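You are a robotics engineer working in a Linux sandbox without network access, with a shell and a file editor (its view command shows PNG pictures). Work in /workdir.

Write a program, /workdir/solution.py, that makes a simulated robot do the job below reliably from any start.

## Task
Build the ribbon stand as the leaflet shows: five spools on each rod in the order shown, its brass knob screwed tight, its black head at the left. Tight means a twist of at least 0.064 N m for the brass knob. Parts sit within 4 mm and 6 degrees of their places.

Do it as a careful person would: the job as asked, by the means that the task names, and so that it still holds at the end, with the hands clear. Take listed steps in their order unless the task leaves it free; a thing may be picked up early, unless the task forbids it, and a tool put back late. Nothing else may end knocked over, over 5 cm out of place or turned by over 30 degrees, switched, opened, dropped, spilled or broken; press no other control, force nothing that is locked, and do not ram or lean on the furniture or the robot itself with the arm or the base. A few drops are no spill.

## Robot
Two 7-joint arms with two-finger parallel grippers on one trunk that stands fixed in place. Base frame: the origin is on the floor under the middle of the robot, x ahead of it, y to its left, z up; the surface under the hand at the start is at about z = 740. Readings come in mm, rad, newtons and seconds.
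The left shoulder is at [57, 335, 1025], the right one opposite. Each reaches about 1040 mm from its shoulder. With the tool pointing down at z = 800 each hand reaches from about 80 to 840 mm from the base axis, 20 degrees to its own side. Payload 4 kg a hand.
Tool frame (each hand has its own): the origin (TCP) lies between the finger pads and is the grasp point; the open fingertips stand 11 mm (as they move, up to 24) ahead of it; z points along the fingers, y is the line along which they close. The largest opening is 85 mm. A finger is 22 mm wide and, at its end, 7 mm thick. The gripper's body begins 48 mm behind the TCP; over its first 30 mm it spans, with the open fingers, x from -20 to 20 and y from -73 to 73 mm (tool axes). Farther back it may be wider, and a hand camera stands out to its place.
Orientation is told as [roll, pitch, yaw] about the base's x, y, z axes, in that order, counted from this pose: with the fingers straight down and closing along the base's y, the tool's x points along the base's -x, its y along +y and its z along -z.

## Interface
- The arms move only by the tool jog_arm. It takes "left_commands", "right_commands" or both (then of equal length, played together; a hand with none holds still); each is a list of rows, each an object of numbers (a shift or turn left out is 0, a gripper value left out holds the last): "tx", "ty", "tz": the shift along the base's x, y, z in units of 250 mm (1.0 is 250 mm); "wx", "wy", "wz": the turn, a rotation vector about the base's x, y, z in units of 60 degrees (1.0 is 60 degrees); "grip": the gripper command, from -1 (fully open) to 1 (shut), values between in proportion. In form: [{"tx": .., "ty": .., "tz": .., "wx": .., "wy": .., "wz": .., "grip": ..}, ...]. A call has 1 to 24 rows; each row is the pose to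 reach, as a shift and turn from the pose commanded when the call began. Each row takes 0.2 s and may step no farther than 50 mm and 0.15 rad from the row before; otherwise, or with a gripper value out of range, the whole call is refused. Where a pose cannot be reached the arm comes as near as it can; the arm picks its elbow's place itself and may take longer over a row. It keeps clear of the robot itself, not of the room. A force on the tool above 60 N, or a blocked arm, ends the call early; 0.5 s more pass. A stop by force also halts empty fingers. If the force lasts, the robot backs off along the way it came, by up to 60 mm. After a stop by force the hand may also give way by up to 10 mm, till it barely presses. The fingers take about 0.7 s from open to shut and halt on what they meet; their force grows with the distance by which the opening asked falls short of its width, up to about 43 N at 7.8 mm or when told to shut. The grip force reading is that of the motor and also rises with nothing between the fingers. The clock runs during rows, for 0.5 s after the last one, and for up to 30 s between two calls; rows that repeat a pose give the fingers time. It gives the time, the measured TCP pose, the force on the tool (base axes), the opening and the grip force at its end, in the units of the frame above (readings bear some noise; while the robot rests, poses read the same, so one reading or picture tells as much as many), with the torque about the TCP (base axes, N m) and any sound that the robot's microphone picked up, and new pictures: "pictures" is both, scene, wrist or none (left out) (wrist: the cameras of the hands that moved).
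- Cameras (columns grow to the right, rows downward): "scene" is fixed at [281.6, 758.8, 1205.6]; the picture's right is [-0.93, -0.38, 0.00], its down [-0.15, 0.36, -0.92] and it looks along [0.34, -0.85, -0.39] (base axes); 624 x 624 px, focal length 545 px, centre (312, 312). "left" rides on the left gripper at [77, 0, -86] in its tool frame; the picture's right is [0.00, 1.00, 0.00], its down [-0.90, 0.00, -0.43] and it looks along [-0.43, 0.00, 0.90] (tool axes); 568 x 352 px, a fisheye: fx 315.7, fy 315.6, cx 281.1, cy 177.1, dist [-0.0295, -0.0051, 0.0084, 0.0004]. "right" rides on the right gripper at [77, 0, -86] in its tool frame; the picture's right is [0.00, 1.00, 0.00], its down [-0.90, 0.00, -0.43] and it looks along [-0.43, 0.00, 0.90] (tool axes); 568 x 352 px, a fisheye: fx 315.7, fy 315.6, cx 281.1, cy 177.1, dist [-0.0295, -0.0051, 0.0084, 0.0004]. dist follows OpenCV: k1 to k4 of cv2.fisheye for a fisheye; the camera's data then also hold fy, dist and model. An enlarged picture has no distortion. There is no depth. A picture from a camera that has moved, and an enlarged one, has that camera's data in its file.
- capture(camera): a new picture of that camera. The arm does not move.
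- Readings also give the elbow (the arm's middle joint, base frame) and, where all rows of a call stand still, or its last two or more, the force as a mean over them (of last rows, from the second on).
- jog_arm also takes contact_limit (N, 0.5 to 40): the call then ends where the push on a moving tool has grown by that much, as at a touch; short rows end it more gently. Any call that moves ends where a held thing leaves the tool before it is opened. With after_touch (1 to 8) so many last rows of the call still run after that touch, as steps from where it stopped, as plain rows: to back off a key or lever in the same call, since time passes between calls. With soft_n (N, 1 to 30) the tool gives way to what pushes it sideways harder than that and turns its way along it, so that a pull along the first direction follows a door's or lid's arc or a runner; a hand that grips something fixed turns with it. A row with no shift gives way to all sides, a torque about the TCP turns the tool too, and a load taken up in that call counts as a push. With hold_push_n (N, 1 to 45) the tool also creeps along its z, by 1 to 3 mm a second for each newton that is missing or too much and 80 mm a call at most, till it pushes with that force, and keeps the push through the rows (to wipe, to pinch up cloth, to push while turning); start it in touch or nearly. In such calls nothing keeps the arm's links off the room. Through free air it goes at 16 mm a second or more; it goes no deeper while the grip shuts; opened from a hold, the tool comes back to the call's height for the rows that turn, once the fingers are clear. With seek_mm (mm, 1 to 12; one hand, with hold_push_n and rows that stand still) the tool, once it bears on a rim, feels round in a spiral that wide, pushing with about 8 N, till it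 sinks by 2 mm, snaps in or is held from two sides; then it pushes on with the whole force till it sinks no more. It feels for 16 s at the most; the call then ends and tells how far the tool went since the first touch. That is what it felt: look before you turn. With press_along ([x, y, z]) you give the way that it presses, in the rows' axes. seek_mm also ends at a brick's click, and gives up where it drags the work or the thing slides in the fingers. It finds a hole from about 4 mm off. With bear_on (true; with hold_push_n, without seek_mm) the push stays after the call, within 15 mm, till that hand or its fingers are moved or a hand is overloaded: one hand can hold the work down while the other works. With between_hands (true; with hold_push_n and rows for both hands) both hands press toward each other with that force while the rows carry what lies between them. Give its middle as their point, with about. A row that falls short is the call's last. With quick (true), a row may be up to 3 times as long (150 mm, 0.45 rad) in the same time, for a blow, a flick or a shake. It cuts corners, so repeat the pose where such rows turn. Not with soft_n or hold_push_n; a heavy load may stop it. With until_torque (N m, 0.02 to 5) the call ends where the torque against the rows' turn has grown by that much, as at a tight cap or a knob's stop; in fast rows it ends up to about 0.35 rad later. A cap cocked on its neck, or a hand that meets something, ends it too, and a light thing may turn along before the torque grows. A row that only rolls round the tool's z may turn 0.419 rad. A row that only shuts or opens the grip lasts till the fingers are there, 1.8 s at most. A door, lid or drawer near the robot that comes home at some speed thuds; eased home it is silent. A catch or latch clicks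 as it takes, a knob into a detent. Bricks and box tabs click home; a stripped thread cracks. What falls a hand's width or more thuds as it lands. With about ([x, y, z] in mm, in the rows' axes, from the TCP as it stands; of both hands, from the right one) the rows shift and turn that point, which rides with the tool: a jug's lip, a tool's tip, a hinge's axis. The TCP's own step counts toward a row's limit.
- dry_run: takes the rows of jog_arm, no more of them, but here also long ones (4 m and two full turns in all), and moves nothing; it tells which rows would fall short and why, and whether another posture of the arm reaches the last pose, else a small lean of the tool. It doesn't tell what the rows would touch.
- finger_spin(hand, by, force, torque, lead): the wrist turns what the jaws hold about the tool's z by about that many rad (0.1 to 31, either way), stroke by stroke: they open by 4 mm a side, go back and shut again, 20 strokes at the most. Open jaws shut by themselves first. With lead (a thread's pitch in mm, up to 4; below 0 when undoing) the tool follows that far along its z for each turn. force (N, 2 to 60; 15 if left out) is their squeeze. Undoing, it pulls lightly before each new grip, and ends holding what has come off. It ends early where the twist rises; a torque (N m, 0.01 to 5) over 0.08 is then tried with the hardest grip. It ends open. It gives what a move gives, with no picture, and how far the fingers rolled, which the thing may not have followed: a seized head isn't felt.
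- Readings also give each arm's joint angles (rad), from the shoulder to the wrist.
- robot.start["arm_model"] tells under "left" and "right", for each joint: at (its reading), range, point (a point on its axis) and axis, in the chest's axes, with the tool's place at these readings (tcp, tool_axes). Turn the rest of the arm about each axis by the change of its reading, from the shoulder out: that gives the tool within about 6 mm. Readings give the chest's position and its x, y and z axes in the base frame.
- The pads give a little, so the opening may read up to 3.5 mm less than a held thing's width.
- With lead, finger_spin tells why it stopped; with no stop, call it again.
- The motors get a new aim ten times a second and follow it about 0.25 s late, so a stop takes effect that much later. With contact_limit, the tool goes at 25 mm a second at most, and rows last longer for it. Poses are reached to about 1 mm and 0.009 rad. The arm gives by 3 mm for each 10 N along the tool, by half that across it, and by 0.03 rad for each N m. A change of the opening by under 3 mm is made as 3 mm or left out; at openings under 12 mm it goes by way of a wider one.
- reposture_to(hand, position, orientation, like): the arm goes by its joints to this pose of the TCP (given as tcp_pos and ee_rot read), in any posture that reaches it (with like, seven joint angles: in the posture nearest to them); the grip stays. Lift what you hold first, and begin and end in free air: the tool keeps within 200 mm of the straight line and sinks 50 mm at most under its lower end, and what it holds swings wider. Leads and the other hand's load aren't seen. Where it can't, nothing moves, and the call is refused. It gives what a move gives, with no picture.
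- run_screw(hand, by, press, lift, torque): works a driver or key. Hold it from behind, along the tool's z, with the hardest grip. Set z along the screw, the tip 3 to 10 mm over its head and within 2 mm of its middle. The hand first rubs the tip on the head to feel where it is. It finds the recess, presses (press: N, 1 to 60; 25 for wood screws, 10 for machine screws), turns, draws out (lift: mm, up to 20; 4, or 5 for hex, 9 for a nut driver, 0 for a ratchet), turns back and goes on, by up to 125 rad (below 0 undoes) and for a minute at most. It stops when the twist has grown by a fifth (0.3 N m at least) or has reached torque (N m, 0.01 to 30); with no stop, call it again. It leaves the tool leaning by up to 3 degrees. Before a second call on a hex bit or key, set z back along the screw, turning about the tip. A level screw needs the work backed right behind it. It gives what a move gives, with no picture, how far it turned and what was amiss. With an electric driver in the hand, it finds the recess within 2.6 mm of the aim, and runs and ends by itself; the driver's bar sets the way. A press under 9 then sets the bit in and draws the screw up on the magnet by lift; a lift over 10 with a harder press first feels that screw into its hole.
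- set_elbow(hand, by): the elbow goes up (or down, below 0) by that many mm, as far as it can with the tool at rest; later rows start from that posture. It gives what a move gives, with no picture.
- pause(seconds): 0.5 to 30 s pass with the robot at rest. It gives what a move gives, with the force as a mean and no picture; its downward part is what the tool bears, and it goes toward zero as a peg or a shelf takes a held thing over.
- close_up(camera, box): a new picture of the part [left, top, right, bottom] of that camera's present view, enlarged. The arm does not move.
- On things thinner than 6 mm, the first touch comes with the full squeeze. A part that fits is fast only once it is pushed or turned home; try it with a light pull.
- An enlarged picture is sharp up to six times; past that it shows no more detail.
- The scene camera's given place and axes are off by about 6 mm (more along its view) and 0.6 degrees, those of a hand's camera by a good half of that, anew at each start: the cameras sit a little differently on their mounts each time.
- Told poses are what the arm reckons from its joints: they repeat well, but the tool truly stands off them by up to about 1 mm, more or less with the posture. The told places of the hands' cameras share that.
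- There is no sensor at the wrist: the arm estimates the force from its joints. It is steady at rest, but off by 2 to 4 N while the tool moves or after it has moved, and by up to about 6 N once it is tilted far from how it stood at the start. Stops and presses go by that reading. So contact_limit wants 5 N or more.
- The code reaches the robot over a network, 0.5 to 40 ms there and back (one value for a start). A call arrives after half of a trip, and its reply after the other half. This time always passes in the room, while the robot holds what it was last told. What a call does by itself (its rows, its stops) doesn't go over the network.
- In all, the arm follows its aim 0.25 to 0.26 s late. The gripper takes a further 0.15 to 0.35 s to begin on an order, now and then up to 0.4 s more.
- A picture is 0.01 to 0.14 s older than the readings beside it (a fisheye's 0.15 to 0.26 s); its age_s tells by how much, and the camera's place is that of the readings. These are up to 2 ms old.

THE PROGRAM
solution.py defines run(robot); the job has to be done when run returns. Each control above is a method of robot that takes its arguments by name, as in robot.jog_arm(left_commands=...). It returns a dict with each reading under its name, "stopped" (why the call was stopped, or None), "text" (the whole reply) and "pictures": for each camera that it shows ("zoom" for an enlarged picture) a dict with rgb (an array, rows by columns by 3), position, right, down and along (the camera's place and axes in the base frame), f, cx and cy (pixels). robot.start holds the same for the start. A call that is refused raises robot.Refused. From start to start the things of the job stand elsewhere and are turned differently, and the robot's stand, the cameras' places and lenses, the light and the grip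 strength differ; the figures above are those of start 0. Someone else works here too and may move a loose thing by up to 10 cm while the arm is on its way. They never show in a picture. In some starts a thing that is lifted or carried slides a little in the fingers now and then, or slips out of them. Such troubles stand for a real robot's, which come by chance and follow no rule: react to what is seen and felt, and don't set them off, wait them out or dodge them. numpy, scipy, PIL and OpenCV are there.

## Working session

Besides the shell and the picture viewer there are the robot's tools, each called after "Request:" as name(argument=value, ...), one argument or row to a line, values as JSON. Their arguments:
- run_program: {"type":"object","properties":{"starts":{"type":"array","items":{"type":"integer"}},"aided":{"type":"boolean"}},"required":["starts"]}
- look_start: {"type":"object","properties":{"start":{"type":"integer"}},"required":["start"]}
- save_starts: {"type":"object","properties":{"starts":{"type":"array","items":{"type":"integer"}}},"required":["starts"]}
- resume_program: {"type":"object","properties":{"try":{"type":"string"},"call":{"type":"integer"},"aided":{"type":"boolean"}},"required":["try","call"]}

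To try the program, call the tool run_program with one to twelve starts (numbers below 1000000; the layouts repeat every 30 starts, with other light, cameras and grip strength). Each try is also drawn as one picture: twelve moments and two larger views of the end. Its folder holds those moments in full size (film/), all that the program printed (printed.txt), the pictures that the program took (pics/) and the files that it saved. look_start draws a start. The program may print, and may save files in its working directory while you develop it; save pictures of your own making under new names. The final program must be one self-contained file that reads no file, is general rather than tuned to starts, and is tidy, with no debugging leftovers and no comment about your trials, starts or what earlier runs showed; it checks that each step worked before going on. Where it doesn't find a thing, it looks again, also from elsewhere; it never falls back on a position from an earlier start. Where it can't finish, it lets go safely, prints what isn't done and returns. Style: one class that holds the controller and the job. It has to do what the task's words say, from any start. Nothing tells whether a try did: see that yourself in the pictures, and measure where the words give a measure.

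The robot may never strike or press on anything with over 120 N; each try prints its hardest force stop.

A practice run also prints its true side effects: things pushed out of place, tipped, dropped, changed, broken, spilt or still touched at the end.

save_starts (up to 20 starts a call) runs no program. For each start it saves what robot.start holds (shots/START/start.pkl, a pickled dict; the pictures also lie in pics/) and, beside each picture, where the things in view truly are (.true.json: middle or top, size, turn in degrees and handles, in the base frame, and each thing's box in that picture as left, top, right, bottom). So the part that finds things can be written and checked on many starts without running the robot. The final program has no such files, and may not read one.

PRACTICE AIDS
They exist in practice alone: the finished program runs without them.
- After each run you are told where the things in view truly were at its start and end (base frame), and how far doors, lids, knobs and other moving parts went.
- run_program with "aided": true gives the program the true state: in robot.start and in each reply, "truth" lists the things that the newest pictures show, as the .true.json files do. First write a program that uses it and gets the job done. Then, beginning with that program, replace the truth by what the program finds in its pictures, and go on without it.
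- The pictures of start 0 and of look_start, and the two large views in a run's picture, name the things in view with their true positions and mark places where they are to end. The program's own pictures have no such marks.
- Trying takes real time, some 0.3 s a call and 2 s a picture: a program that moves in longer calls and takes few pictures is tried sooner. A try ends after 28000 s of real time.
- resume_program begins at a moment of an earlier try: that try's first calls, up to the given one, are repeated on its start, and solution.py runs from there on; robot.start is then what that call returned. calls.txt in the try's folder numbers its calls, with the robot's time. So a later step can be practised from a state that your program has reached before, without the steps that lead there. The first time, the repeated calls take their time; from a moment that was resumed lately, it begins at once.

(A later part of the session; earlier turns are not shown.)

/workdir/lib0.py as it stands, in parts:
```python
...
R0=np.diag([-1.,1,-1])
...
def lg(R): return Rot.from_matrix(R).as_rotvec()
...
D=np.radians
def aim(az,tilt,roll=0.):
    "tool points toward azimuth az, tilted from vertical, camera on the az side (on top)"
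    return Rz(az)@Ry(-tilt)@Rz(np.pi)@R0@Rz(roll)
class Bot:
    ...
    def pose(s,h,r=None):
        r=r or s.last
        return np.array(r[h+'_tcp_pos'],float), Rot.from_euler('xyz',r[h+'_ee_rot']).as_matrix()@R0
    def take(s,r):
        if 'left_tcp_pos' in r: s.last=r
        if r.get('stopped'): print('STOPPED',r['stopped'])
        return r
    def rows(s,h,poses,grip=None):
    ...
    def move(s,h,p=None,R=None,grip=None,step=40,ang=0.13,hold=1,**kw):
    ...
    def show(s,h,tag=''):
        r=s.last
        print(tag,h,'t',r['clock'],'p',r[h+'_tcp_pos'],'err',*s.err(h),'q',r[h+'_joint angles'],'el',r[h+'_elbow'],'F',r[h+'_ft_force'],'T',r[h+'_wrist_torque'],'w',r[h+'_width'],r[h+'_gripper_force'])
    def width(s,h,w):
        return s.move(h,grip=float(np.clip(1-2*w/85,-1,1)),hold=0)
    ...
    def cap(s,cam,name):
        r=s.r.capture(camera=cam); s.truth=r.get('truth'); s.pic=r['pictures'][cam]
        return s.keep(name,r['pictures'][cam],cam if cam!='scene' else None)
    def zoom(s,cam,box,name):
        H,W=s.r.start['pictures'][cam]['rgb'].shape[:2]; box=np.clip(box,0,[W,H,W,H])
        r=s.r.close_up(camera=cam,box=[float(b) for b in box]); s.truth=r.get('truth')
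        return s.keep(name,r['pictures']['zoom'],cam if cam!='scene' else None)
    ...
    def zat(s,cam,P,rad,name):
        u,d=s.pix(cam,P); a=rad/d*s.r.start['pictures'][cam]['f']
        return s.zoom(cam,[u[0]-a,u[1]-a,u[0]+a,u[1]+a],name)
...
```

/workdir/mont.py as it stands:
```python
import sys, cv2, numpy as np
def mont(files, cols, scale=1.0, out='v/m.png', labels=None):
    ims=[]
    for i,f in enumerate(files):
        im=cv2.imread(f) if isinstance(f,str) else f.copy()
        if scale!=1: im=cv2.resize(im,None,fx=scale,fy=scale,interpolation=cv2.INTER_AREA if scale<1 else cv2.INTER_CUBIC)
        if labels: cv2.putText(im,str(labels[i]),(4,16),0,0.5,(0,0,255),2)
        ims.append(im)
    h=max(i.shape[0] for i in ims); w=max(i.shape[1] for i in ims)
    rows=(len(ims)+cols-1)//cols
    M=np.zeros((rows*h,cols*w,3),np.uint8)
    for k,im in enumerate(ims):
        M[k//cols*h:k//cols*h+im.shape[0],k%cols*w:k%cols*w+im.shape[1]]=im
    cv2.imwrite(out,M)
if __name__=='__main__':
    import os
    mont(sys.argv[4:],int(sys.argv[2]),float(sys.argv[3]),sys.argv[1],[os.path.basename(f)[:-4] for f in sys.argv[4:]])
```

View /workdir/v/m.png

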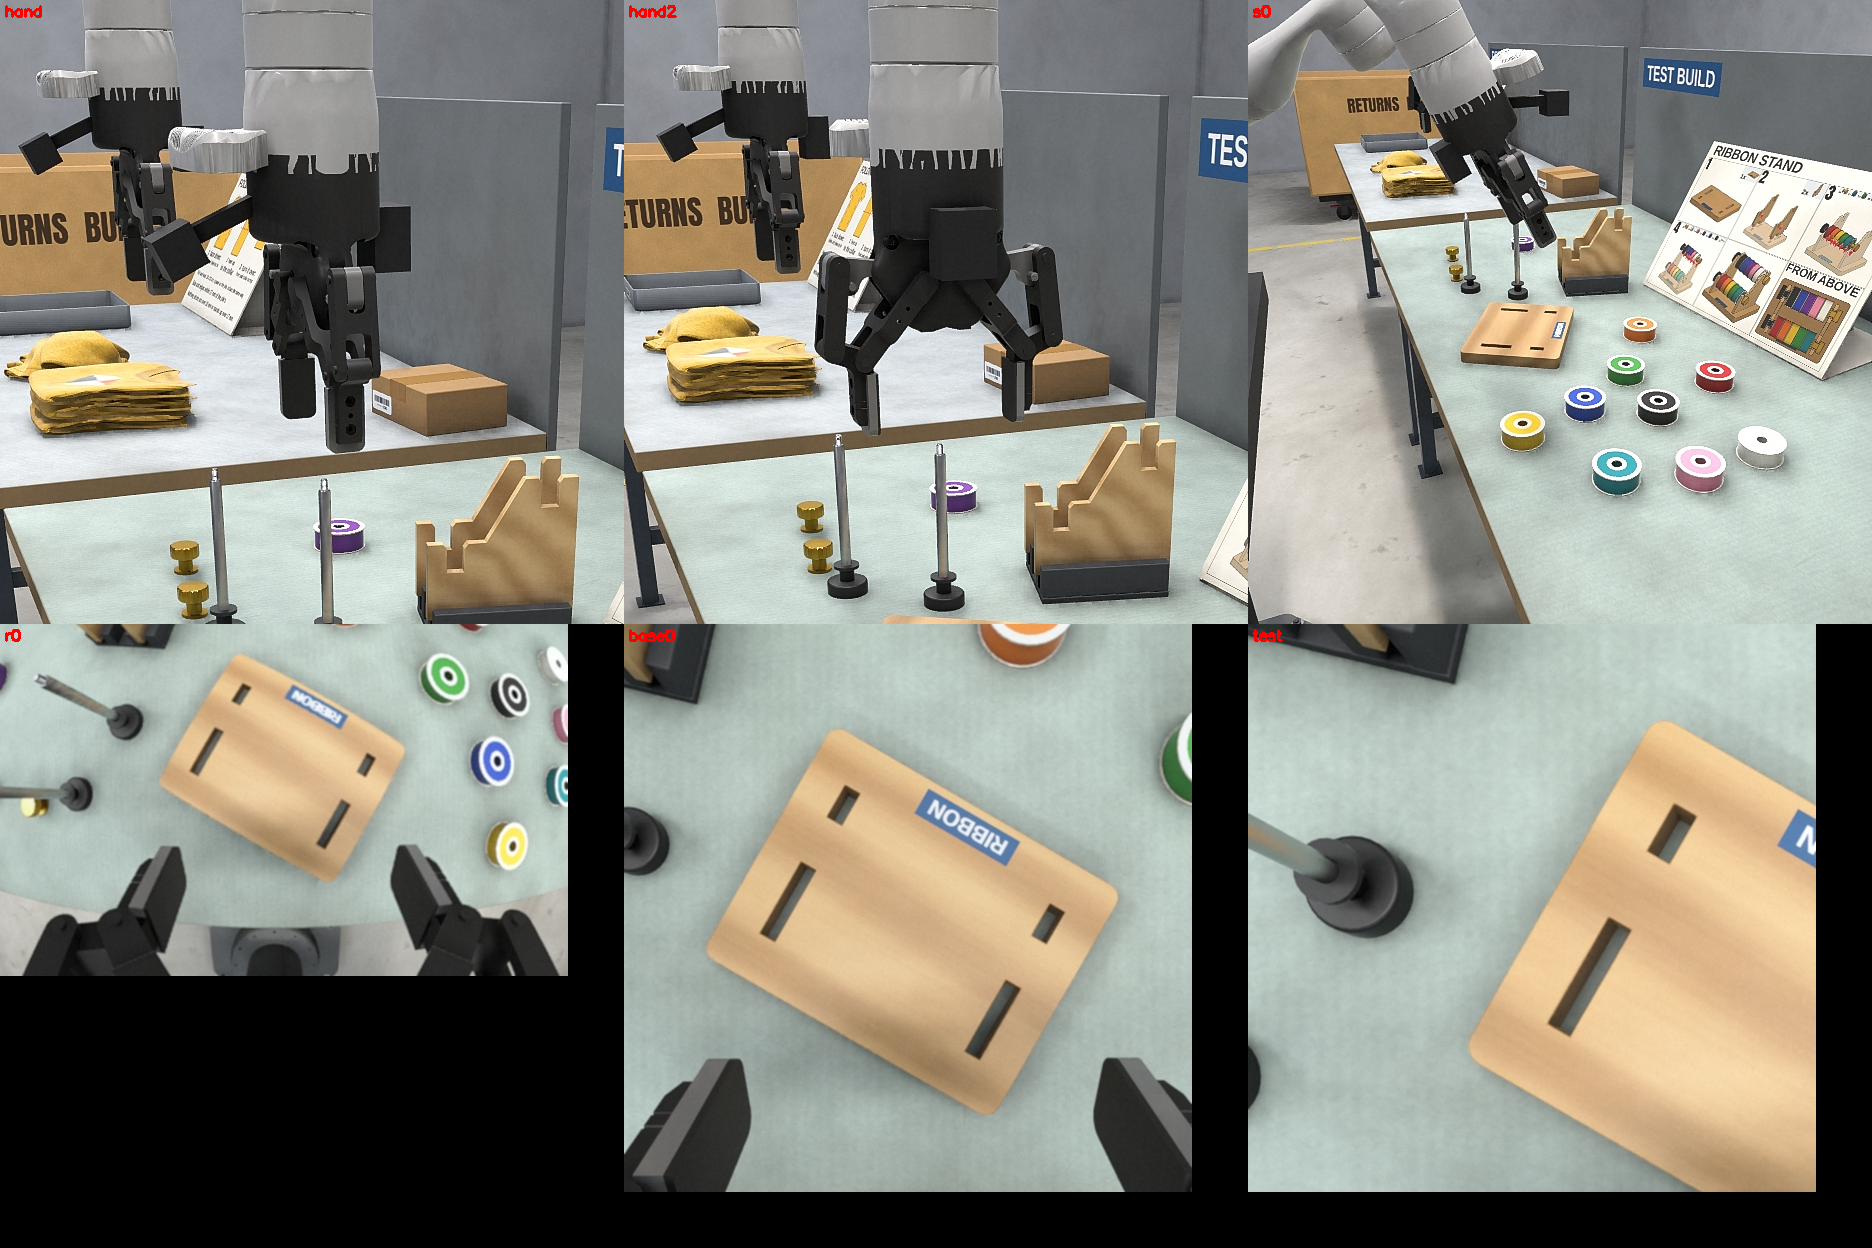

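```bash
cd /workdir; cat > kin0.py <<'E'
class Arm:
    def __init__(s,model,chest_p,chest_R,side):
        s.at=np.array(model['at']); s.lim=np.array(model['range']); s.side=side
        A=np.array(chest_R,float).T
        s.pt=np.array(model['point'])@A.T+chest_p; s.ax=np.array(model['axis'])@A.T
        s.ax/=np.linalg.norm(s.ax,axis=1)[:,None]
        s.tcp=A@np.array(model['tcp'])+chest_p; s.R=A@np.array(model['tool_axes']).T
        s.K=np.array([np.cross(np.eye(3),a) for a in s.ax]); s.K2=s.K@s.K
    def fk(s,q):
        d=q-s.at; M=np.eye(3)+np.sin(d)[:,None,None]*s.K+(1-np.cos(d))[:,None,None]*s.K2
        R=np.eye(3); t=np.zeros(3); P=np.empty((7,3)); A=np.empty((7,3))
        for i in range(7):
            P[i]=R@s.pt[i]+t; A[i]=R@s.ax[i]
            R=R@M[i]; t=P[i]-R@s.pt[i]
        return R@s.tcp+t,R@s.R,P,A
    def ik(s,p,R,q,rest=None,it=60):
        q=np.array(q,float)
        for k in range(it):
            pp,RR,P,A=s.fk(q)
            e=np.r_[(p-pp)/300,lg(R@RR.T)]
            J=np.vstack([np.cross(A,pp-P).T/300,A.T])
            Ji=J.T@np.linalg.inv(J@J.T+1e-3*np.eye(6))
            dq=Ji@e
            if rest is not None and k<it-12: dq+=0.3*(np.eye(7)-Ji@J)@(rest-q)
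            q=np.clip(q+dq/max(1,np.abs(dq).max()/0.4),s.lim[:,0]+.05,s.lim[:,1]-.05)
            if np.abs(dq).max()<1e-4: break
        return q,np.linalg.norm(e)
def mkarms(st):
    return {h:Arm(st['arm_model'][h],np.array(st['chest position']),st['chest axes'],h) for h in('left','right')}
REST=np.array([0,0.5,0,1.4,0,1.2,0])
def repost(b,h,p,R,q=None):
    p=np.array(p,float); a=b.arms[h]
    if q is None:
        q,e=a.ik(p,R,REST,REST*[1,1,1,1,1,1,1])
        print('ik',np.round(q,2),round(e,4))
    rot=Rot.from_matrix(R@R0.T).as_euler('xyz')
    r=b.take(b.r.reposture_to(hand=h,position=[float(x) for x in p],orientation=[float(x) for x in rot],like=[float(x) for x in q]))
    b.cmd[h]=(p,R); b.show(h,'repost'); return r
E
cat > t.py <<'E'
exec(open('lib0.py').read()); exec(open('kin0.py').read())
np.set_printoptions(suppress=True,precision=3,linewidth=200)
for n in (0,3):
  st=pickle.load(open(f'shots/{n}/start.pkl','rb')); A=mkarms(st)
  for h in A:
    p,R,P,ax=A[h].fk(np.zeros(7)); print(h,p,R,P,ax,sep='\n')
    print(A[h].fk(np.array(st[h+'_joint angles']))[:2])
print(A['right'].fk(np.array([0.986, 0.464, 0.283, 1.778, 0.309, 0.606, -0.981]))[:2])
print(A['left'].fk(np.array([0.627, 1.131, 2.018, 1.384, -1.168, 2.051, -3.061]))[:2])
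for n in range(20):
  st=pickle.load(open(f'shots/{n}/start.pkl','rb')); print(n,st['left_joint angles'],st['right_joint angles'],st['left_ee_rot'],st['right_ee_rot'])
E
python3 t.py
```

```text
left
[  59.857  328.691 2069.412]
[[-1. -0. -0.]
 [ 0. -1. -0.]
 [-0. -0.  1.]]
[[  59.966  330.088  896.4  ]
 [  59.937  335.459 1024.8  ]
 [  59.923  341.844 1235.201]
 [  59.9    335.536 1445.571]
 [  59.883  329.157 1654.032]
 [  59.893  328.934 1759.912]
 [  59.834  328.743 1927.312]]
[[ 0.  0. -1.]
 [ 0.  1.  0.]
 [-0. -0.  1.]
 [ 0.  1.  0.]
 [-0. -0.  1.]
 [ 0.  1.  0.]
 [-0. -0.  1.]]
(array([ 489.65 ,  235.57 , 1038.194]), array([[-1., -0., -0.],
       [-0.,  1.,  0.],
       [ 0.,  0., -1.]]))
right
[  59.733 -328.546 2069.473]
[[-1. -0. -0.]
 [ 0. -1. -0.]
 [-0. -0.  1.]]
[[  59.834 -329.912  896.4  ]
 [  59.804 -335.316 1024.8  ]
 [  59.867 -341.693 1235.175]
 [  59.819 -335.302 1445.562]
 [  59.751 -328.929 1653.985]
 [  59.78  -328.726 1759.972]
 [  59.754 -328.542 1927.372]]
[[ 0.  0.  1.]
 [ 0.  1.  0.]
 [ 0.  0. -1.]
 [ 0.  1.  0.]
 [ 0.  0. -1.]
 [ 0.  1.  0.]
 [ 0.  0. -1.]]
(array([ 525.86 , -134.669, 1005.569]), array([[-1.   ,  0.   ,  0.   ],
       [ 0.   ,  1.   , -0.002],
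       [-0.   , -0.002, -1.   ]]))
left
[  60.204  328.592 2069.498]
[[-1.  0.  0.]
 [-0. -1. -0.]
 [ 0. -0.  1.]]
[[  60.     330.     896.5  ]
 [  60.035  335.36  1024.9  ]
 [  60.048  341.806 1235.236]
 [  60.039  335.412 1445.626]
 [  60.071  329.007 1653.972]
 [  60.041  328.84  1759.996]
 [  60.138  328.663 1927.397]]
[[ 0.  0. -1.]
 [-0.  1.  0.]
 [ 0. -0.  1.]
 [-0.  1.  0.]
 [ 0. -0.  1.]
 [ 0.  1.  0.]
 [ 0. -0.  1.]]
(array([ 523.115,  346.429, 1032.884]), array([[-1.   ,  0.004,  0.003],
       [ 0.004,  1.   ,  0.002],
       [-0.003,  0.002, -1.   ]]))
right
[  60.083 -328.695 2069.553]
[[-1. -0.  0.]
 [ 0. -1. -0.]
 [ 0. -0.  1.]]
[[  60.    -330.     896.5  ]
 [  60.019 -335.376 1024.9  ]
 [  60.032 -341.784 1235.298]
 [  60.036 -335.369 1445.665]
 [  60.062 -329.025 1654.101]
 [  60.051 -328.873 1760.053]
 [  60.102 -328.673 1927.553]]
[[ 0.  0.  1.]
 [-0.  1.  0.]
 [-0. -0. -1.]
 [-0.  1.  0.]
 [-0. -0. -1.]
 [ 0.  1.  0.]
 [-0.  0. -1.]]
(array([ 535.18 ,  -92.245, 1000.361]), array([[-1.   ,  0.002,  0.001],
       [ 0.002,  1.   , -0.001],
       [-0.001, -0.001, -1.   ]]))
(array([500.088, -21.128, 930.187]), array([[ 0.902, -0.001,  0.432],
       [-0.001, -1.   ,  0.   ],
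       [ 0.432, -0.   , -0.902]]))
(array([ 542.659,  346.28 , 1029.828]), array([[-0.638, -0.77 , -0.   ],
       [-0.77 ,  0.638,  0.003],
       [-0.002,  0.002, -1.   ]]))
0 [-0.499, 0.611, -1.248, 1.461, 0.578, 1.48, 2.398] [0.042, 0.576, -0.623, 1.311, 0.333, 1.358, 2.484] [0.0, 0.0, 0.0] [-0.002, 0.0, 0.0]
1 [-0.471, 0.346, -0.855, 1.44, 0.258, 1.473, 2.761] [0.278, 0.382, -0.408, 1.319, 0.15, 1.468, 2.466] [0.0, 0.0, 0.0] [0.0, -0.002, 0.0]
2 [-0.555, 0.773, -1.302, 1.477, 0.745, 1.452, 2.386] [0.168, 0.396, -0.545, 1.405, 0.206, 1.396, 2.426] [0.0, 0.0, 0.0] [0.0, -0.002, -0.002]
3 [0.634, 0.539, 1.117, 1.45, -0.483, 1.447, -2.655] [0.164, 0.63, -0.565, 1.218, 0.328, 1.382, 2.438] [0.002, -0.002, -0.002] [0.0, -0.002, -0.002]
4 [-0.972, 0.524, -1.536, 1.555, 0.524, 1.566, 2.58] [0.169, 0.606, -0.525, 1.22, 0.295, 1.389, 2.475] [0.0, -0.002, 0.0] [0.0, 0.0, 0.002]
5 [-0.307, 0.365, -0.625, 1.628, 0.225, 1.218, 2.779] [0.361, 0.466, -0.37, 1.415, 0.171, 1.293, 2.403] [0.0, -0.002, 0.0] [-0.002, 0.0, 0.003]
6 [-0.6, 0.396, -1.023, 1.531, 0.339, 1.407, 2.697] [-0.059, 0.524, -0.681, 1.332, 0.328, 1.396, 2.529] [-0.002, 0.0, 0.0] [-0.002, -0.002, -0.002]
7 [0.36, 0.361, 0.635, 1.576, -0.22, 1.278, -2.834] [0.63, 0.281, -0.15, 1.422, 0.042, 1.442, 2.361] [-0.001, -0.001, 0.0] [0.0, 0.0, 0.0]
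8 [-0.401, 0.396, -0.855, 1.443, 0.298, 1.436, 2.686] [0.038, 0.374, -0.672, 1.408, 0.232, 1.438, 2.435] [0.0, 0.0, 0.0] [0.0, 0.0, 0.0]
9 [0.48, 0.532, 1.026, 1.525, -0.463, 1.346, -2.55] [0.426, 0.408, -0.255, 1.25, 0.101, 1.494, 2.471] [-0.002, 0.0, -0.001] [0.0, 0.0, -0.002]
10 [-0.175, 0.281, -0.763, 1.489, 0.192, 1.452, 2.55] [-0.175, 0.576, -0.819, 1.457, 0.428, 1.292, 2.461] [0.0, 0.002, -0.002] [0.0, 0.0, 0.0]
11 [0.227, 0.408, 0.606, 1.496, -0.236, 1.309, -2.744] [0.295, 0.384, -0.396, 1.279, 0.145, 1.506, 2.466] [0.002, -0.002, 0.003] [0.0, 0.0, 0.0]
12 [0.513, 0.508, 0.826, 1.497, -0.379, 1.302, -2.791] [0.251, 0.63, -0.422, 1.232, 0.253, 1.328, 2.48] [0.002, 0.0, 0.0] [0.0, -0.002, 0.0]
13 [-0.485, 0.45, -1.018, 1.457, 0.384, 1.445, 2.606] [-0.279, 0.262, -0.841, 1.517, 0.195, 1.449, 2.573] [0.0, 0.0, 0.0] [0.002, -0.002, -0.002]
14 [0.216, 0.372, 0.499, 1.627, -0.188, 1.192, -2.819] [0.112, 0.616, -0.574, 1.304, 0.33, 1.316, 2.457] [0.0, 0.001, 0.0] [0.0, 0.0, 0.0]
15 [-0.091, 0.374, -0.463, 1.449, 0.169, 1.358, 2.761] [-0.379, 0.574, -1.052, 1.478, 0.501, 1.379, 2.442] [0.0, -0.002, 0.0] [0.0, 0.0, 0.0]
16 [-0.267, 0.578, -0.946, 1.442, 0.469, 1.36, 2.443] [-0.166, 0.543, -0.806, 1.396, 0.391, 1.367, 2.496] [0.0, 0.0, 0.0] [0.0, 0.0, 0.0]
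17 [-0.674, 0.489, -1.194, 1.583, 0.459, 1.386, 2.574] [-0.082, 0.543, -0.744, 1.319, 0.363, 1.412, 2.499] [0.0, 0.0, 0.0] [0.0, -0.002, 0.002]
18 [-0.469, 0.499, -0.983, 1.6, 0.431, 1.276, 2.557] [-0.199, 0.255, -0.74, 1.538, 0.173, 1.415, 2.588] [0.0, 0.0, 0.0] [0.0, 0.0, 0.0]
19 [-0.152, 0.384, -0.499, 1.569, 0.192, 1.237, 2.766] [-0.014, 0.562, -0.67, 1.323, 0.346, 1.372, 2.492] [0.0, 0.0, -0.006] [0.0, 0.0, -0.002]
```

```bash
cd /workdir; cat > e2.py <<'E'
def run(robot):
    b=Bot(robot); b.arms=mkarms(robot.start); t0=time.time()
    L,Rr='left','right'
    repost(b,Rr,[450,-300,1050],aim(D(0),D(20)))
    repost(b,L,[560,346,1050],aim(D(-40),D(20)))
    b.move(L,[690,340,950],aim(D(-75),D(55))); b.show(L)
    b.move(L,[720,310,880],aim(D(-75),D(70))); b.show(L)
    b.move(L,hold=2)
    b.cap(L,'l0'); b.zat(L,[772,173,820],95,'panel0')
    b.move(L,[690,340,980],aim(D(-75),D(55))); b.show(L)
    b.move(L,[520,340,980],aim(D(-75),D(55))); b.show(L)
    b.move(L,[500,330,880],aim(D(-75),D(75))); b.show(L)
    b.move(L,hold=2)
    b.cap(L,'l1'); b.zat(L,[537,207,820],95,'rod0'); b.zat(L,[537,207,885],20,'rodtip');b.zat(L,[537,207,760],30,'rodhead')
    b.move(L,[500,340,1000],aim(D(-30),D(30))); b.show(L)
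    print('real',time.time()-t0)
E
cat lib0.py kin0.py e2.py > solution.py
```

```text
(no output)
```

Request:
run_program(
  starts=[3],
  aided=true,
)

```text
start 3: the program ran to its end; ended at 32 s after 16 calls; force stops 0; side effects: none; picture: runs/006_start3/film.png
truly, at the start (base frame, mm): stand base middle [563.0, -20.0, 749.0], turned 60.0 degrees; side panel middle [772.0, 173.0, 815.0], turned -103.0 degrees; side panel middle [758.0, 114.0, 815.0], turned -103.0 degrees; spool rod middle [612.0, 145.0, 816.0], turned -34.0 degrees; red ribbon spool middle [769.0, -258.0, 751.0], turned -52.0 degrees; orange ribbon spool middle [744.0, -86.0, 751.0], turned 98.0 degrees; yellow ribbon spool middle [477.0, -279.0, 751.0], turned -95.0 degrees; green ribbon spool middle [661.0, -195.0, 751.0], turned -97.0 degrees; teal ribbon spool middle [548.0, -389.0, 751.0], turned -112.0 degrees; spool rod middle [537.0, 207.0, 816.0], turned 13.0 degrees; black ribbon spool middle [655.0, -295.0, 751.0], turned -64.0 degrees; blue ribbon spool middle [572.0, -252.0, 751.0], turned 87.0 degrees; purple ribbon spool middle [712.0, 409.0, 751.0], turned -110.0 degrees; pink ribbon spool middle [635.0, -419.0, 751.0], turned -171.0 degrees; white ribbon spool middle [723.0, -413.0, 751.0], turned 34.0 degrees; brass knob middle [545.0, 391.0, 754.0], turned 46.0 degrees
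truly, at the end (base frame, mm): stand base middle [563.0, -20.0, 749.0], turned 60.0 degrees; side panel middle [772.0, 173.0, 815.0], turned -103.0 degrees; side panel middle [758.0, 114.0, 815.0], turned -103.0 degrees; spool rod middle [612.0, 145.0, 816.0], turned -34.0 degrees; red ribbon spool middle [769.0, -258.0, 751.0], turned -52.0 degrees; orange ribbon spool middle [744.0, -86.0, 751.0], turned 98.0 degrees; yellow ribbon spool middle [477.0, -279.0, 751.0], turned -95.0 degrees; green ribbon spool middle [661.0, -195.0, 751.0], turned -97.0 degrees; teal ribbon spool middle [548.0, -389.0, 751.0], turned -112.0 degrees; spool rod middle [537.0, 207.0, 816.0], turned 13.0 degrees; black ribbon spool middle [655.0, -295.0, 751.0], turned -64.0 degrees; blue ribbon spool middle [572.0, -252.0, 751.0], turned 87.0 degrees; purple ribbon spool middle [712.0, 409.0, 751.0], turned -110.0 degrees; pink ribbon spool middle [635.0, -419.0, 751.0], turned -171.0 degrees; white ribbon spool middle [723.0, -413.0, 751.0], turned 34.0 degrees; brass knob middle [545.0, 391.0, 754.0], turned 46.0 degrees
ik [ 0.03 -0.02 -0.07  1.93  0.04  0.88 -0.12] 0.0005
repost right t 8.1 p [450.2, -299.8, 1050.1] err [0.2 0.2 0.1] [-0.002  0.    -0.   ] q [0.021, -0.023, -0.08, 1.932, 0.044, 0.885, -0.122] el [50.0, -335.9, 1445.1] F [-0.2, -1.8, -1.1] T [0.4, -0.04, 0.24] w 85.1 0.0
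ik [-0.33  0.31 -0.18  1.54 -0.24  1.08  0.95] 0.0007
repost left t 19.3 p [560.2, 345.7, 1050.3] err [ 0.2 -0.3  0.3] [-0.003 -0.003  0.004] q [-0.33, 0.307, -0.176, 1.545, -0.243, 1.073, 0.956] el [177.9, 375.9, 1426.1] F [-2.0, -2.0, -1.3] T [0.18, -0.25, 0.17] w 85.1 0.0
 left t 21.4 p [690.5, 339.7, 949.9] err [ 0.5 -0.3 -0.1] [-0.003  0.003 -0.004] q [-0.637, 1.005, -0.494, 1.087, -0.576, 1.258, 1.869] el [340.9, 544.9, 1253.0] F [-3.9, 0.5, -0.5] T [-0.12, -0.28, 0.5] w 85.1 0.1
 left t 22.7 p [720.1, 310.4, 880.0] err [0.1 0.4 0. ] [ 0.005  0.001 -0.004] q [-0.653, 1.283, -0.595, 1.014, -0.675, 1.223, 2.049] el [376.0, 580.1, 1148.0] F [-2.5, -0.4, 0.9] T [0.03, -0.21, 0.38] w 85.1 0.0
 left t 25.2 p [689.7, 339.9, 980.5] err [-0.3 -0.1  0.5] [-0.002 -0.002 -0.001] q [-0.644, 0.967, -0.511, 1.068, -0.567, 1.29, 1.826] el [331.9, 541.8, 1266.0] F [-3.1, -0.9, -0.8] T [-0.12, -0.26, 0.34] w 85.1 0.1
 left t 26.9 p [520.0, 340.0, 980.4] err [0.  0.  0.4] [-0.001 -0.003  0.001] q [-0.946, 0.689, -0.579, 1.7, -0.653, 1.141, 2.122] el [209.9, 548.0, 1351.9] F [-0.6, -0.8, -1.2] T [-0.16, -0.17, 0.19] w 85.1 0.0
 left t 28.2 p [499.4, 329.7, 879.4] err [-0.6 -0.3 -0.6] [ 0.001 -0.003  0.004] q [-1.072, 1.127, -0.627, 1.777, -0.723, 1.066, 2.505] el [235.0, 665.9, 1208.8] F [-2.8, -0.5, -0.8] T [-0.24, -0.2, 0.36] w 85.1 0.0
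 left t 32.2 p [499.9, 340.1, 1000.3] err [-0.1  0.1  0.3] [-0.004 -0.004 -0.003] q [-0.478, 0.143, -0.216, 2.019, -0.56, 0.677, 1.183] el [109.0, 361.9, 1441.1] F [-3.0, -0.8, -0.4] T [-0.01, -0.45, 0.23] w 85.1 0.0
real 28.42142105102539
```

```bash
cd /workdir; d=runs/006_start3; python3 mont.py v/m.png 3 1 $d/l0.png $d/panel0.png $d/l1.png $d/rod0.png $d/rodtip.png $d/rodhead.png
```

```text
(no output)
```

View /workdir/v/m.png

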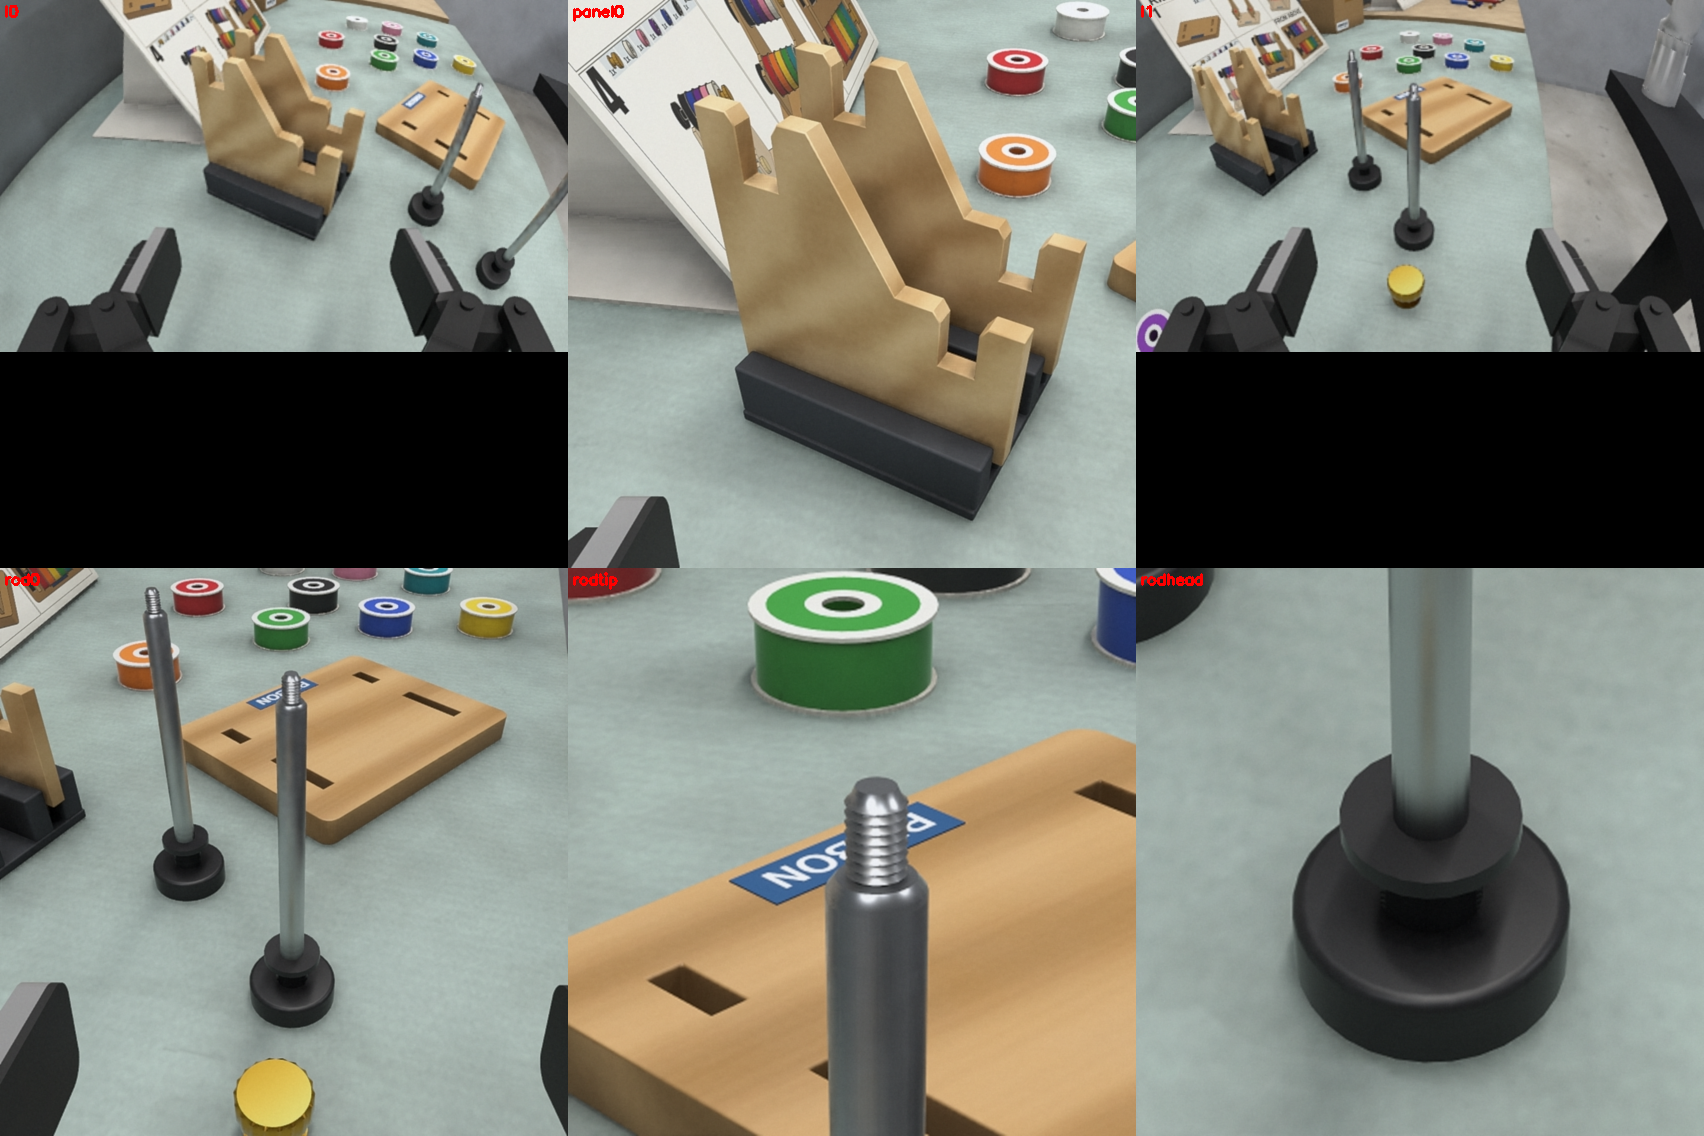

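```bash
cd /workdir; cat > rect.py <<'E'
import numpy as np, cv2, pickle
def proj(p,P):
    v=(np.asarray(P)-p['position'])@np.array([p['right'],p['down'],p['along']]).T
    if p.get('model')=='fisheye':
        r=np.hypot(v[...,0],v[...,1]); th=np.arctan2(r,v[...,2]); k=p['dist']; td=th*(1+k[0]*th**2+k[1]*th**4+k[2]*th**6+k[3]*th**8)
        return np.stack([p['cx']+p['f']*td*v[...,0]/r,p['cy']+p['fy']*td*v[...,1]/r],-1)
    return np.stack([p['cx']+p['f']*v[...,0]/v[...,2],p['cy']+p['f']*v[...,1]/v[...,2]],-1)
def rect(p,o,a,b,ra,rb,s,grid=10):
    u=np.arange(ra[0],ra[1],1/s); w=np.arange(rb[1],rb[0],-1/s)
    P=np.array(o)+u[None,:,None]*np.array(a)+w[:,None,None]*np.array(b)
    m=proj(p,P).astype(np.float32)-0.5
    im=cv2.remap(p['rgb'][...,::-1].copy(),m[...,0],m[...,1],cv2.INTER_CUBIC)
    ov=im.copy()
    for x in np.arange(np.ceil(ra[0]/grid)*grid,ra[1],grid):
        X=int(round((x-ra[0])*s)); cv2.line(ov,(X,0),(X,len(w)),(255,0,0),1); cv2.putText(im,'%g'%x,(X+1,12),0,0.4,(0,0,255));cv2.putText(ov,'%g'%x,(X+1,12),0,0.4,(0,0,255))
    for y in np.arange(np.ceil(rb[0]/grid)*grid,rb[1],grid):
        Y=int(round((rb[1]-y)*s)); cv2.line(ov,(0,Y),(len(u),Y),(255,0,0),1); cv2.putText(im,'%g'%y,(0,Y-1),0,0.4,(0,0,255));cv2.putText(ov,'%g'%y,(0,Y-1),0,0.4,(0,0,255))
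    return cv2.addWeighted(im,.7,ov,.3,0)
def L(f): return pickle.load(open(f,'rb'))
E
python3 - <<'E'
from rect import *; from mont import mont
p=L('runs/006_start3/panel0.pkl'); a=np.radians(-103); n=np.array([np.cos(a),np.sin(a),0]); y=np.array([-np.sin(a),np.cos(a),0])
i1=rect(p,np.array([772,173,746.])-4.5*n,y,[0,0,1],(-75,75),(-10,150),6)
p=L('runs/005_start3/base0.pkl'); a=np.radians(60); n=np.array([np.cos(a),np.sin(a),0]); y=np.array([-np.sin(a),np.cos(a),0])
i2=rect(p,[563,-20,758],n,y,(-100,100),(-85,85),5)
mont([i1,i2],2)
E
```

```text
(no output)
```

View /workdir/v/m.png

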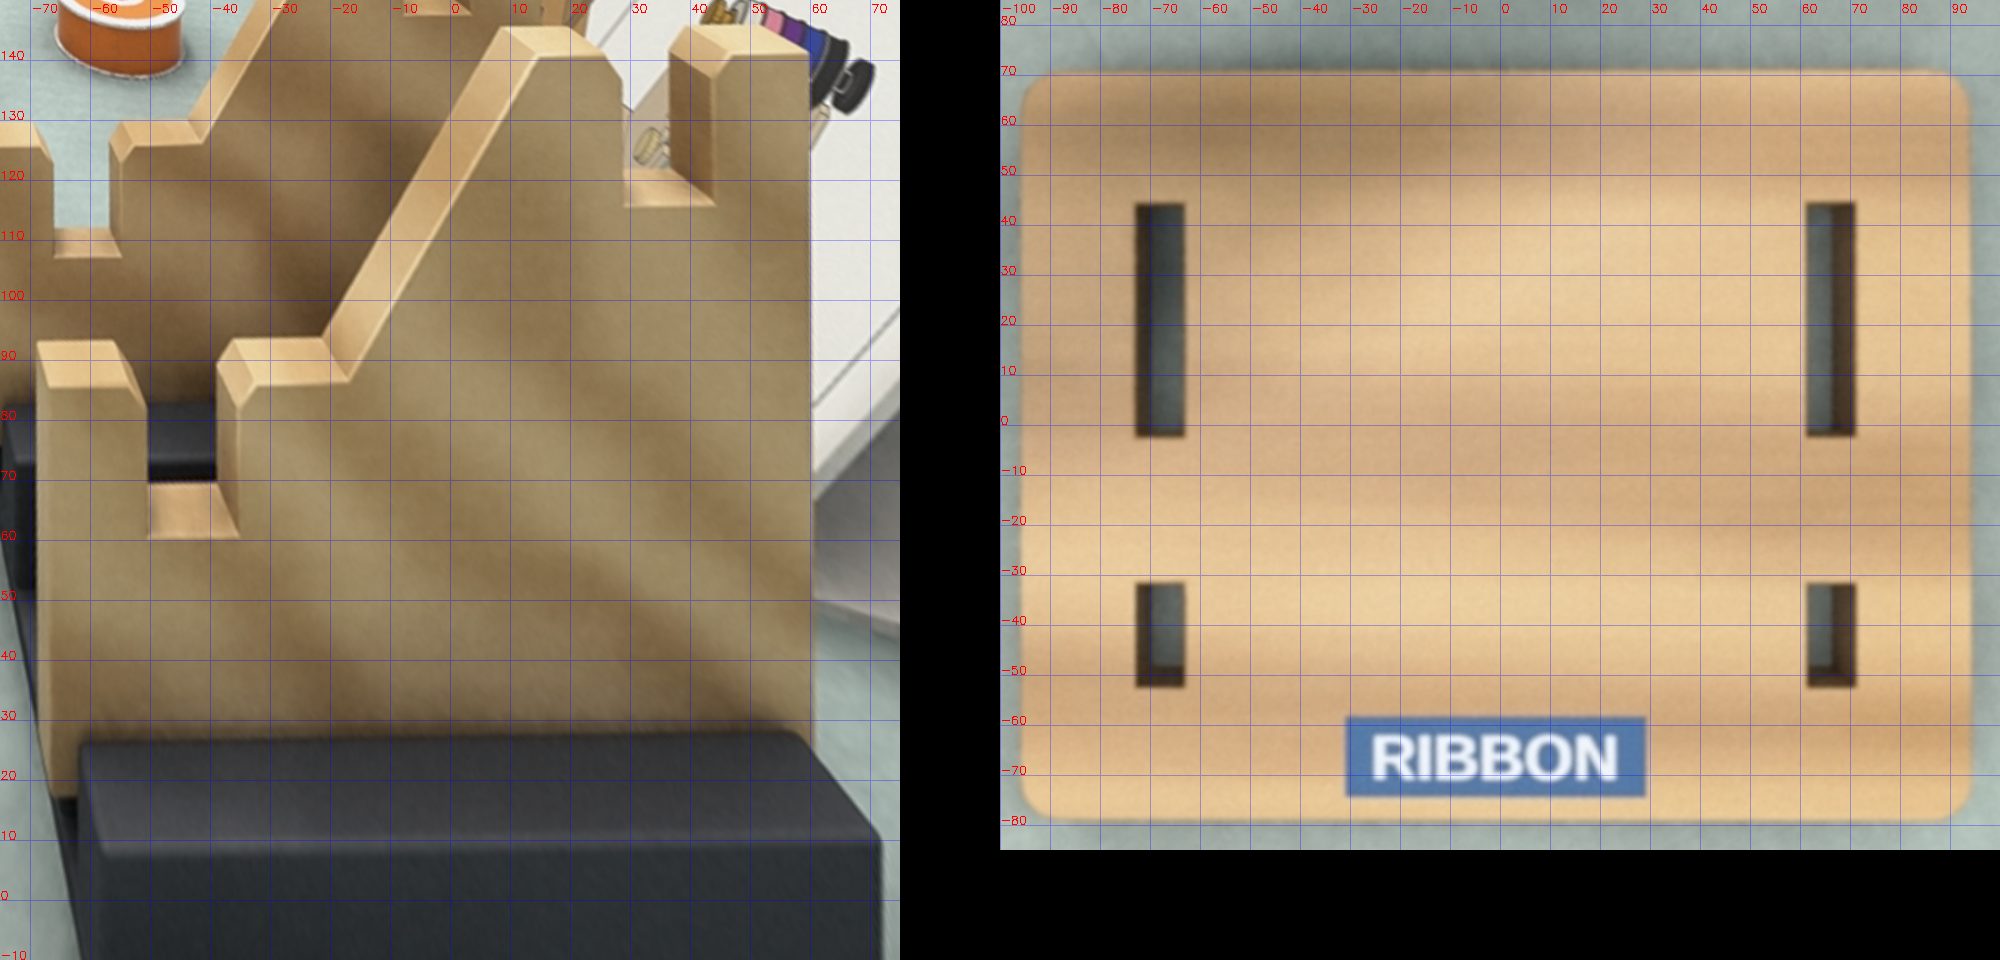

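```bash
cd /workdir
cat > truth.py <<'E'
import json,pickle,numpy as np
def layout(s):
    T={}
    for c in ['scene','left','right']:
        for t in json.load(open(f'shots/{s}/pics/000_{c}.true.json'))['things']:
            T[(t['name'],tuple(t['centre']))]=t
    return list(T.values())
E
python3 - <<'E'
from truth import *
S={'L':np.array([60,335,1025.]),'R':np.array([60,-335,1025.])}
for s in range(20):
    T=layout(s); B=[t for t in T if 'base' in t['name']][0]; Ps=[t for t in T if 'panel' in t['name']]
    def wrist(c,yaw,z,tau):
        a=np.radians(yaw); y=np.array([-np.sin(a),np.cos(a),0]); p=np.array([c[0],c[1],z])+15*y
        return p-310*(np.sin(tau)*y)+[0,0,310*np.cos(tau)]
    a=np.radians(B['yaw']); x=np.array([np.cos(a),np.sin(a),0])
    res={}
    for i,P in enumerate(Ps):
        for j in (-1,1):
            c=np.array(B['centre'])+67*j*x
            res[i,j]=min((round(max(np.linalg.norm(wrist(P['centre'],P['yaw'],761+95+30,np.radians(t))-S[h]),np.linalg.norm(wrist(c,B['yaw'],758+95+25,np.radians(t))-S[h]))),h,t) for h in S for t in range(-30,46,2))
    best=min(([res[0,-1],res[1,1]],[res[0,1],res[1,-1]]),key=lambda r:max(r)[0])
    # clearance around base
    cl=sorted((round(np.hypot(*(np.array(t['centre'])-B['centre'])[:2])-{'r':27,'s':19,'k':14}[t['name'].split()[-1][0] if 'rod' not in t['name'] and 'ribbon' not in t['name'] else ('s' if 'rod' in t['name'] else 'r')]),t['name'][:6]) for t in T if 'base' not in t['name'] and 'panel' not in t['name'])[:3]
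    print(s,B['centre'][:2],B['yaw'],best,cl)
E
```

```text
0 [716.0, -28.0] -80.0 [(562, 'L', 44), (645, 'R', 44)] [(137, 'orange'), (149, 'green '), (179, 'spool ')]
1 [597.0, -13.0] 89.0 [(696, 'L', 16), (708, 'R', 24)] [(117, 'blue r'), (133, 'green '), (183, 'orange')]
2 [705.0, 27.0] -65.0 [(553, 'L', 44), (673, 'L', 44)] [(172, 'green '), (173, 'brass '), (175, 'blue r')]
3 [563.0, -20.0] 60.0 [(700, 'L', 12), (692, 'L', 14)] [(153, 'spool '), (166, 'orange'), (174, 'green ')]
4 [595.0, 8.0] 148.0 [(713, 'L', -4), (587, 'L', 22)] [(164, 'green '), (190, 'spool '), (195, 'spool ')]
5 [630.0, -1.0] 5.0 [(672, 'L', 16), (734, 'R', 44)] [(118, 'green '), (127, 'spool '), (154, 'blue r')]
6 [646.0, 1.0] 169.0 [(710, 'L', 44), (577, 'L', 44)] [(120, 'orange'), (157, 'spool '), (161, 'red ri')]
7 [487.0, 22.0] -93.0 [(534, 'L', 44), (584, 'L', 44)] [(132, 'blue r'), (164, 'green '), (168, 'spool ')]
8 [537.0, -83.0] 76.0 [(680, 'L', 14), (648, 'R', 36)] [(147, 'spool '), (153, 'green '), (175, 'blue r')]
9 [532.0, 19.0] -6.0 [(546, 'L', 6), (570, 'R', 44)] [(136, 'green '), (139, 'blue r'), (142, 'spool ')]
10 [496.0, -118.0] -7.0 [(606, 'R', 44), (565, 'R', 44)] [(125, 'blue r'), (154, 'green '), (159, 'spool ')]
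11 [603.0, 2.0] -4.0 [(630, 'L', 14), (664, 'R', 44)] [(129, 'blue r'), (140, 'spool '), (157, 'green ')]
12 [570.0, 7.0] -157.0 [(513, 'L', 44), (434, 'L', 44)] [(155, 'green '), (181, 'blue r'), (209, 'spool ')]
13 [611.0, -96.0] -168.0 [(621, 'L', 44), (515, 'L', 44)] [(116, 'green '), (123, 'spool '), (150, 'blue r')]
14 [684.0, 9.0] 31.0 [(698, 'L', 4), (739, 'L', -2)] [(154, 'orange'), (155, 'red ri'), (190, 'blue r')]
15 [532.0, -95.0] 1.0 [(652, 'R', 44), (605, 'R', 44)] [(118, 'blue r'), (152, 'green '), (166, 'spool ')]
16 [672.0, -91.0] 76.0 [(739, 'L', 2), (748, 'R', 28)] [(140, 'green '), (154, 'blue r'), (166, 'orange')]
17 [505.0, -78.0] 16.0 [(640, 'L', 12), (660, 'R', 44)] [(131, 'spool '), (131, 'yellow'), (135, 'green ')]
18 [524.0, -115.0] 22.0 [(612, 'R', 44), (606, 'R', 38)] [(139, 'green '), (157, 'blue r'), (185, 'orange')]
19 [704.0, -108.0] 177.0 [(766, 'L', 44), (639, 'L', 44)] [(144, 'green '), (144, 'orange'), (189, 'spool ')]
```

```bash
cd /workdir; cat >> kin0.py <<'E'
def settle(b,h,n=2):
    p,R=b.cmd[h]
    for i in range(n):
        pp,RR=b.pose(h)
        r=b.take(b.r.jog_arm(**{h+'_commands':b.rows(h,[(2*p-pp,R@RR.T@R)]*2)}))
        b.show(h,'settle')
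def txt(r): return ' | '.join(l for l in r['text'].split('\n') if not l.startswith(('left_','right_','chest','clock')))
def tr(b,name,cam='scene'):
    r=b.r.capture(camera=cam)
    o=[t for t in r['truth'] if name in t['name']]
    print('  truth',[(t['name'],t['centre'],t['yaw'],t['tilt']) for t in o]); return o
E
cat > e3.py <<'E'
def run(robot):
    b=Bot(robot); b.arms=mkarms(robot.start); t0=time.time()
    L,Rr='left','right'
    repost(b,Rr,[480,-160,900],aim(D(80),D(65)))
    a=D(-63+90); y=np.array([np.cos(a),np.sin(a),0]); g=np.array([702,174,761+92.])+15*y; R=aim(a,D(15))
    repost(b,L,g+[0,0,110],R)
    b.width(L,30); b.show(L)
    b.cap(L,'pre'); b.zoom(L,[108,0,460,352],'prez')
    b.move(L,g,R,step=25); b.show(L); settle(b,L,1)
    b.width(L,0); b.show(L,'gripped')
    b.zat('scene',g,110,'grip')
    b.move(L,g+[0,0,60],step=20); b.show(L,'lifted')
    b.move(L,g+[0,0,110],step=40)
    b.cap(L,'held')
    a=D(-93+90); y=np.array([np.cos(a),np.sin(a),0]); x=np.array([y[1],-y[0],0]); R=aim(a,D(15))
    g=np.array([487,22,758+92.])+15*y+67*x
    b.move(L,g+[0,0,130],R); b.move(L,g+[0,0,22],hold=2); b.show(L,'hover'); settle(b,L,2)
    b.cap(L,'hov'); b.zoom(L,[180,0,380,200],'hovz'); b.cap(Rr,'side'); b.zat(Rr,g-[0,0,60]-15*y,90,'sidez'); b.zat(Rr,g-[0,0,85]-50*y,25,'tab')
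    tr(b,'panel'); tr(b,'base')
    r=b.move(L,g+[0,0,-2],step=3,contact_limit=8); b.show(L,'down'); print(txt(r),b.pose(L)[0]-g)
    tr(b,'panel'); tr(b,'base')
    b.zat(Rr,g-[0,0,60]-15*y,90,'sidez2')
    print('real',time.time()-t0)
E
cat lib0.py kin0.py e3.py > solution.py
```

```text
(no output)
```

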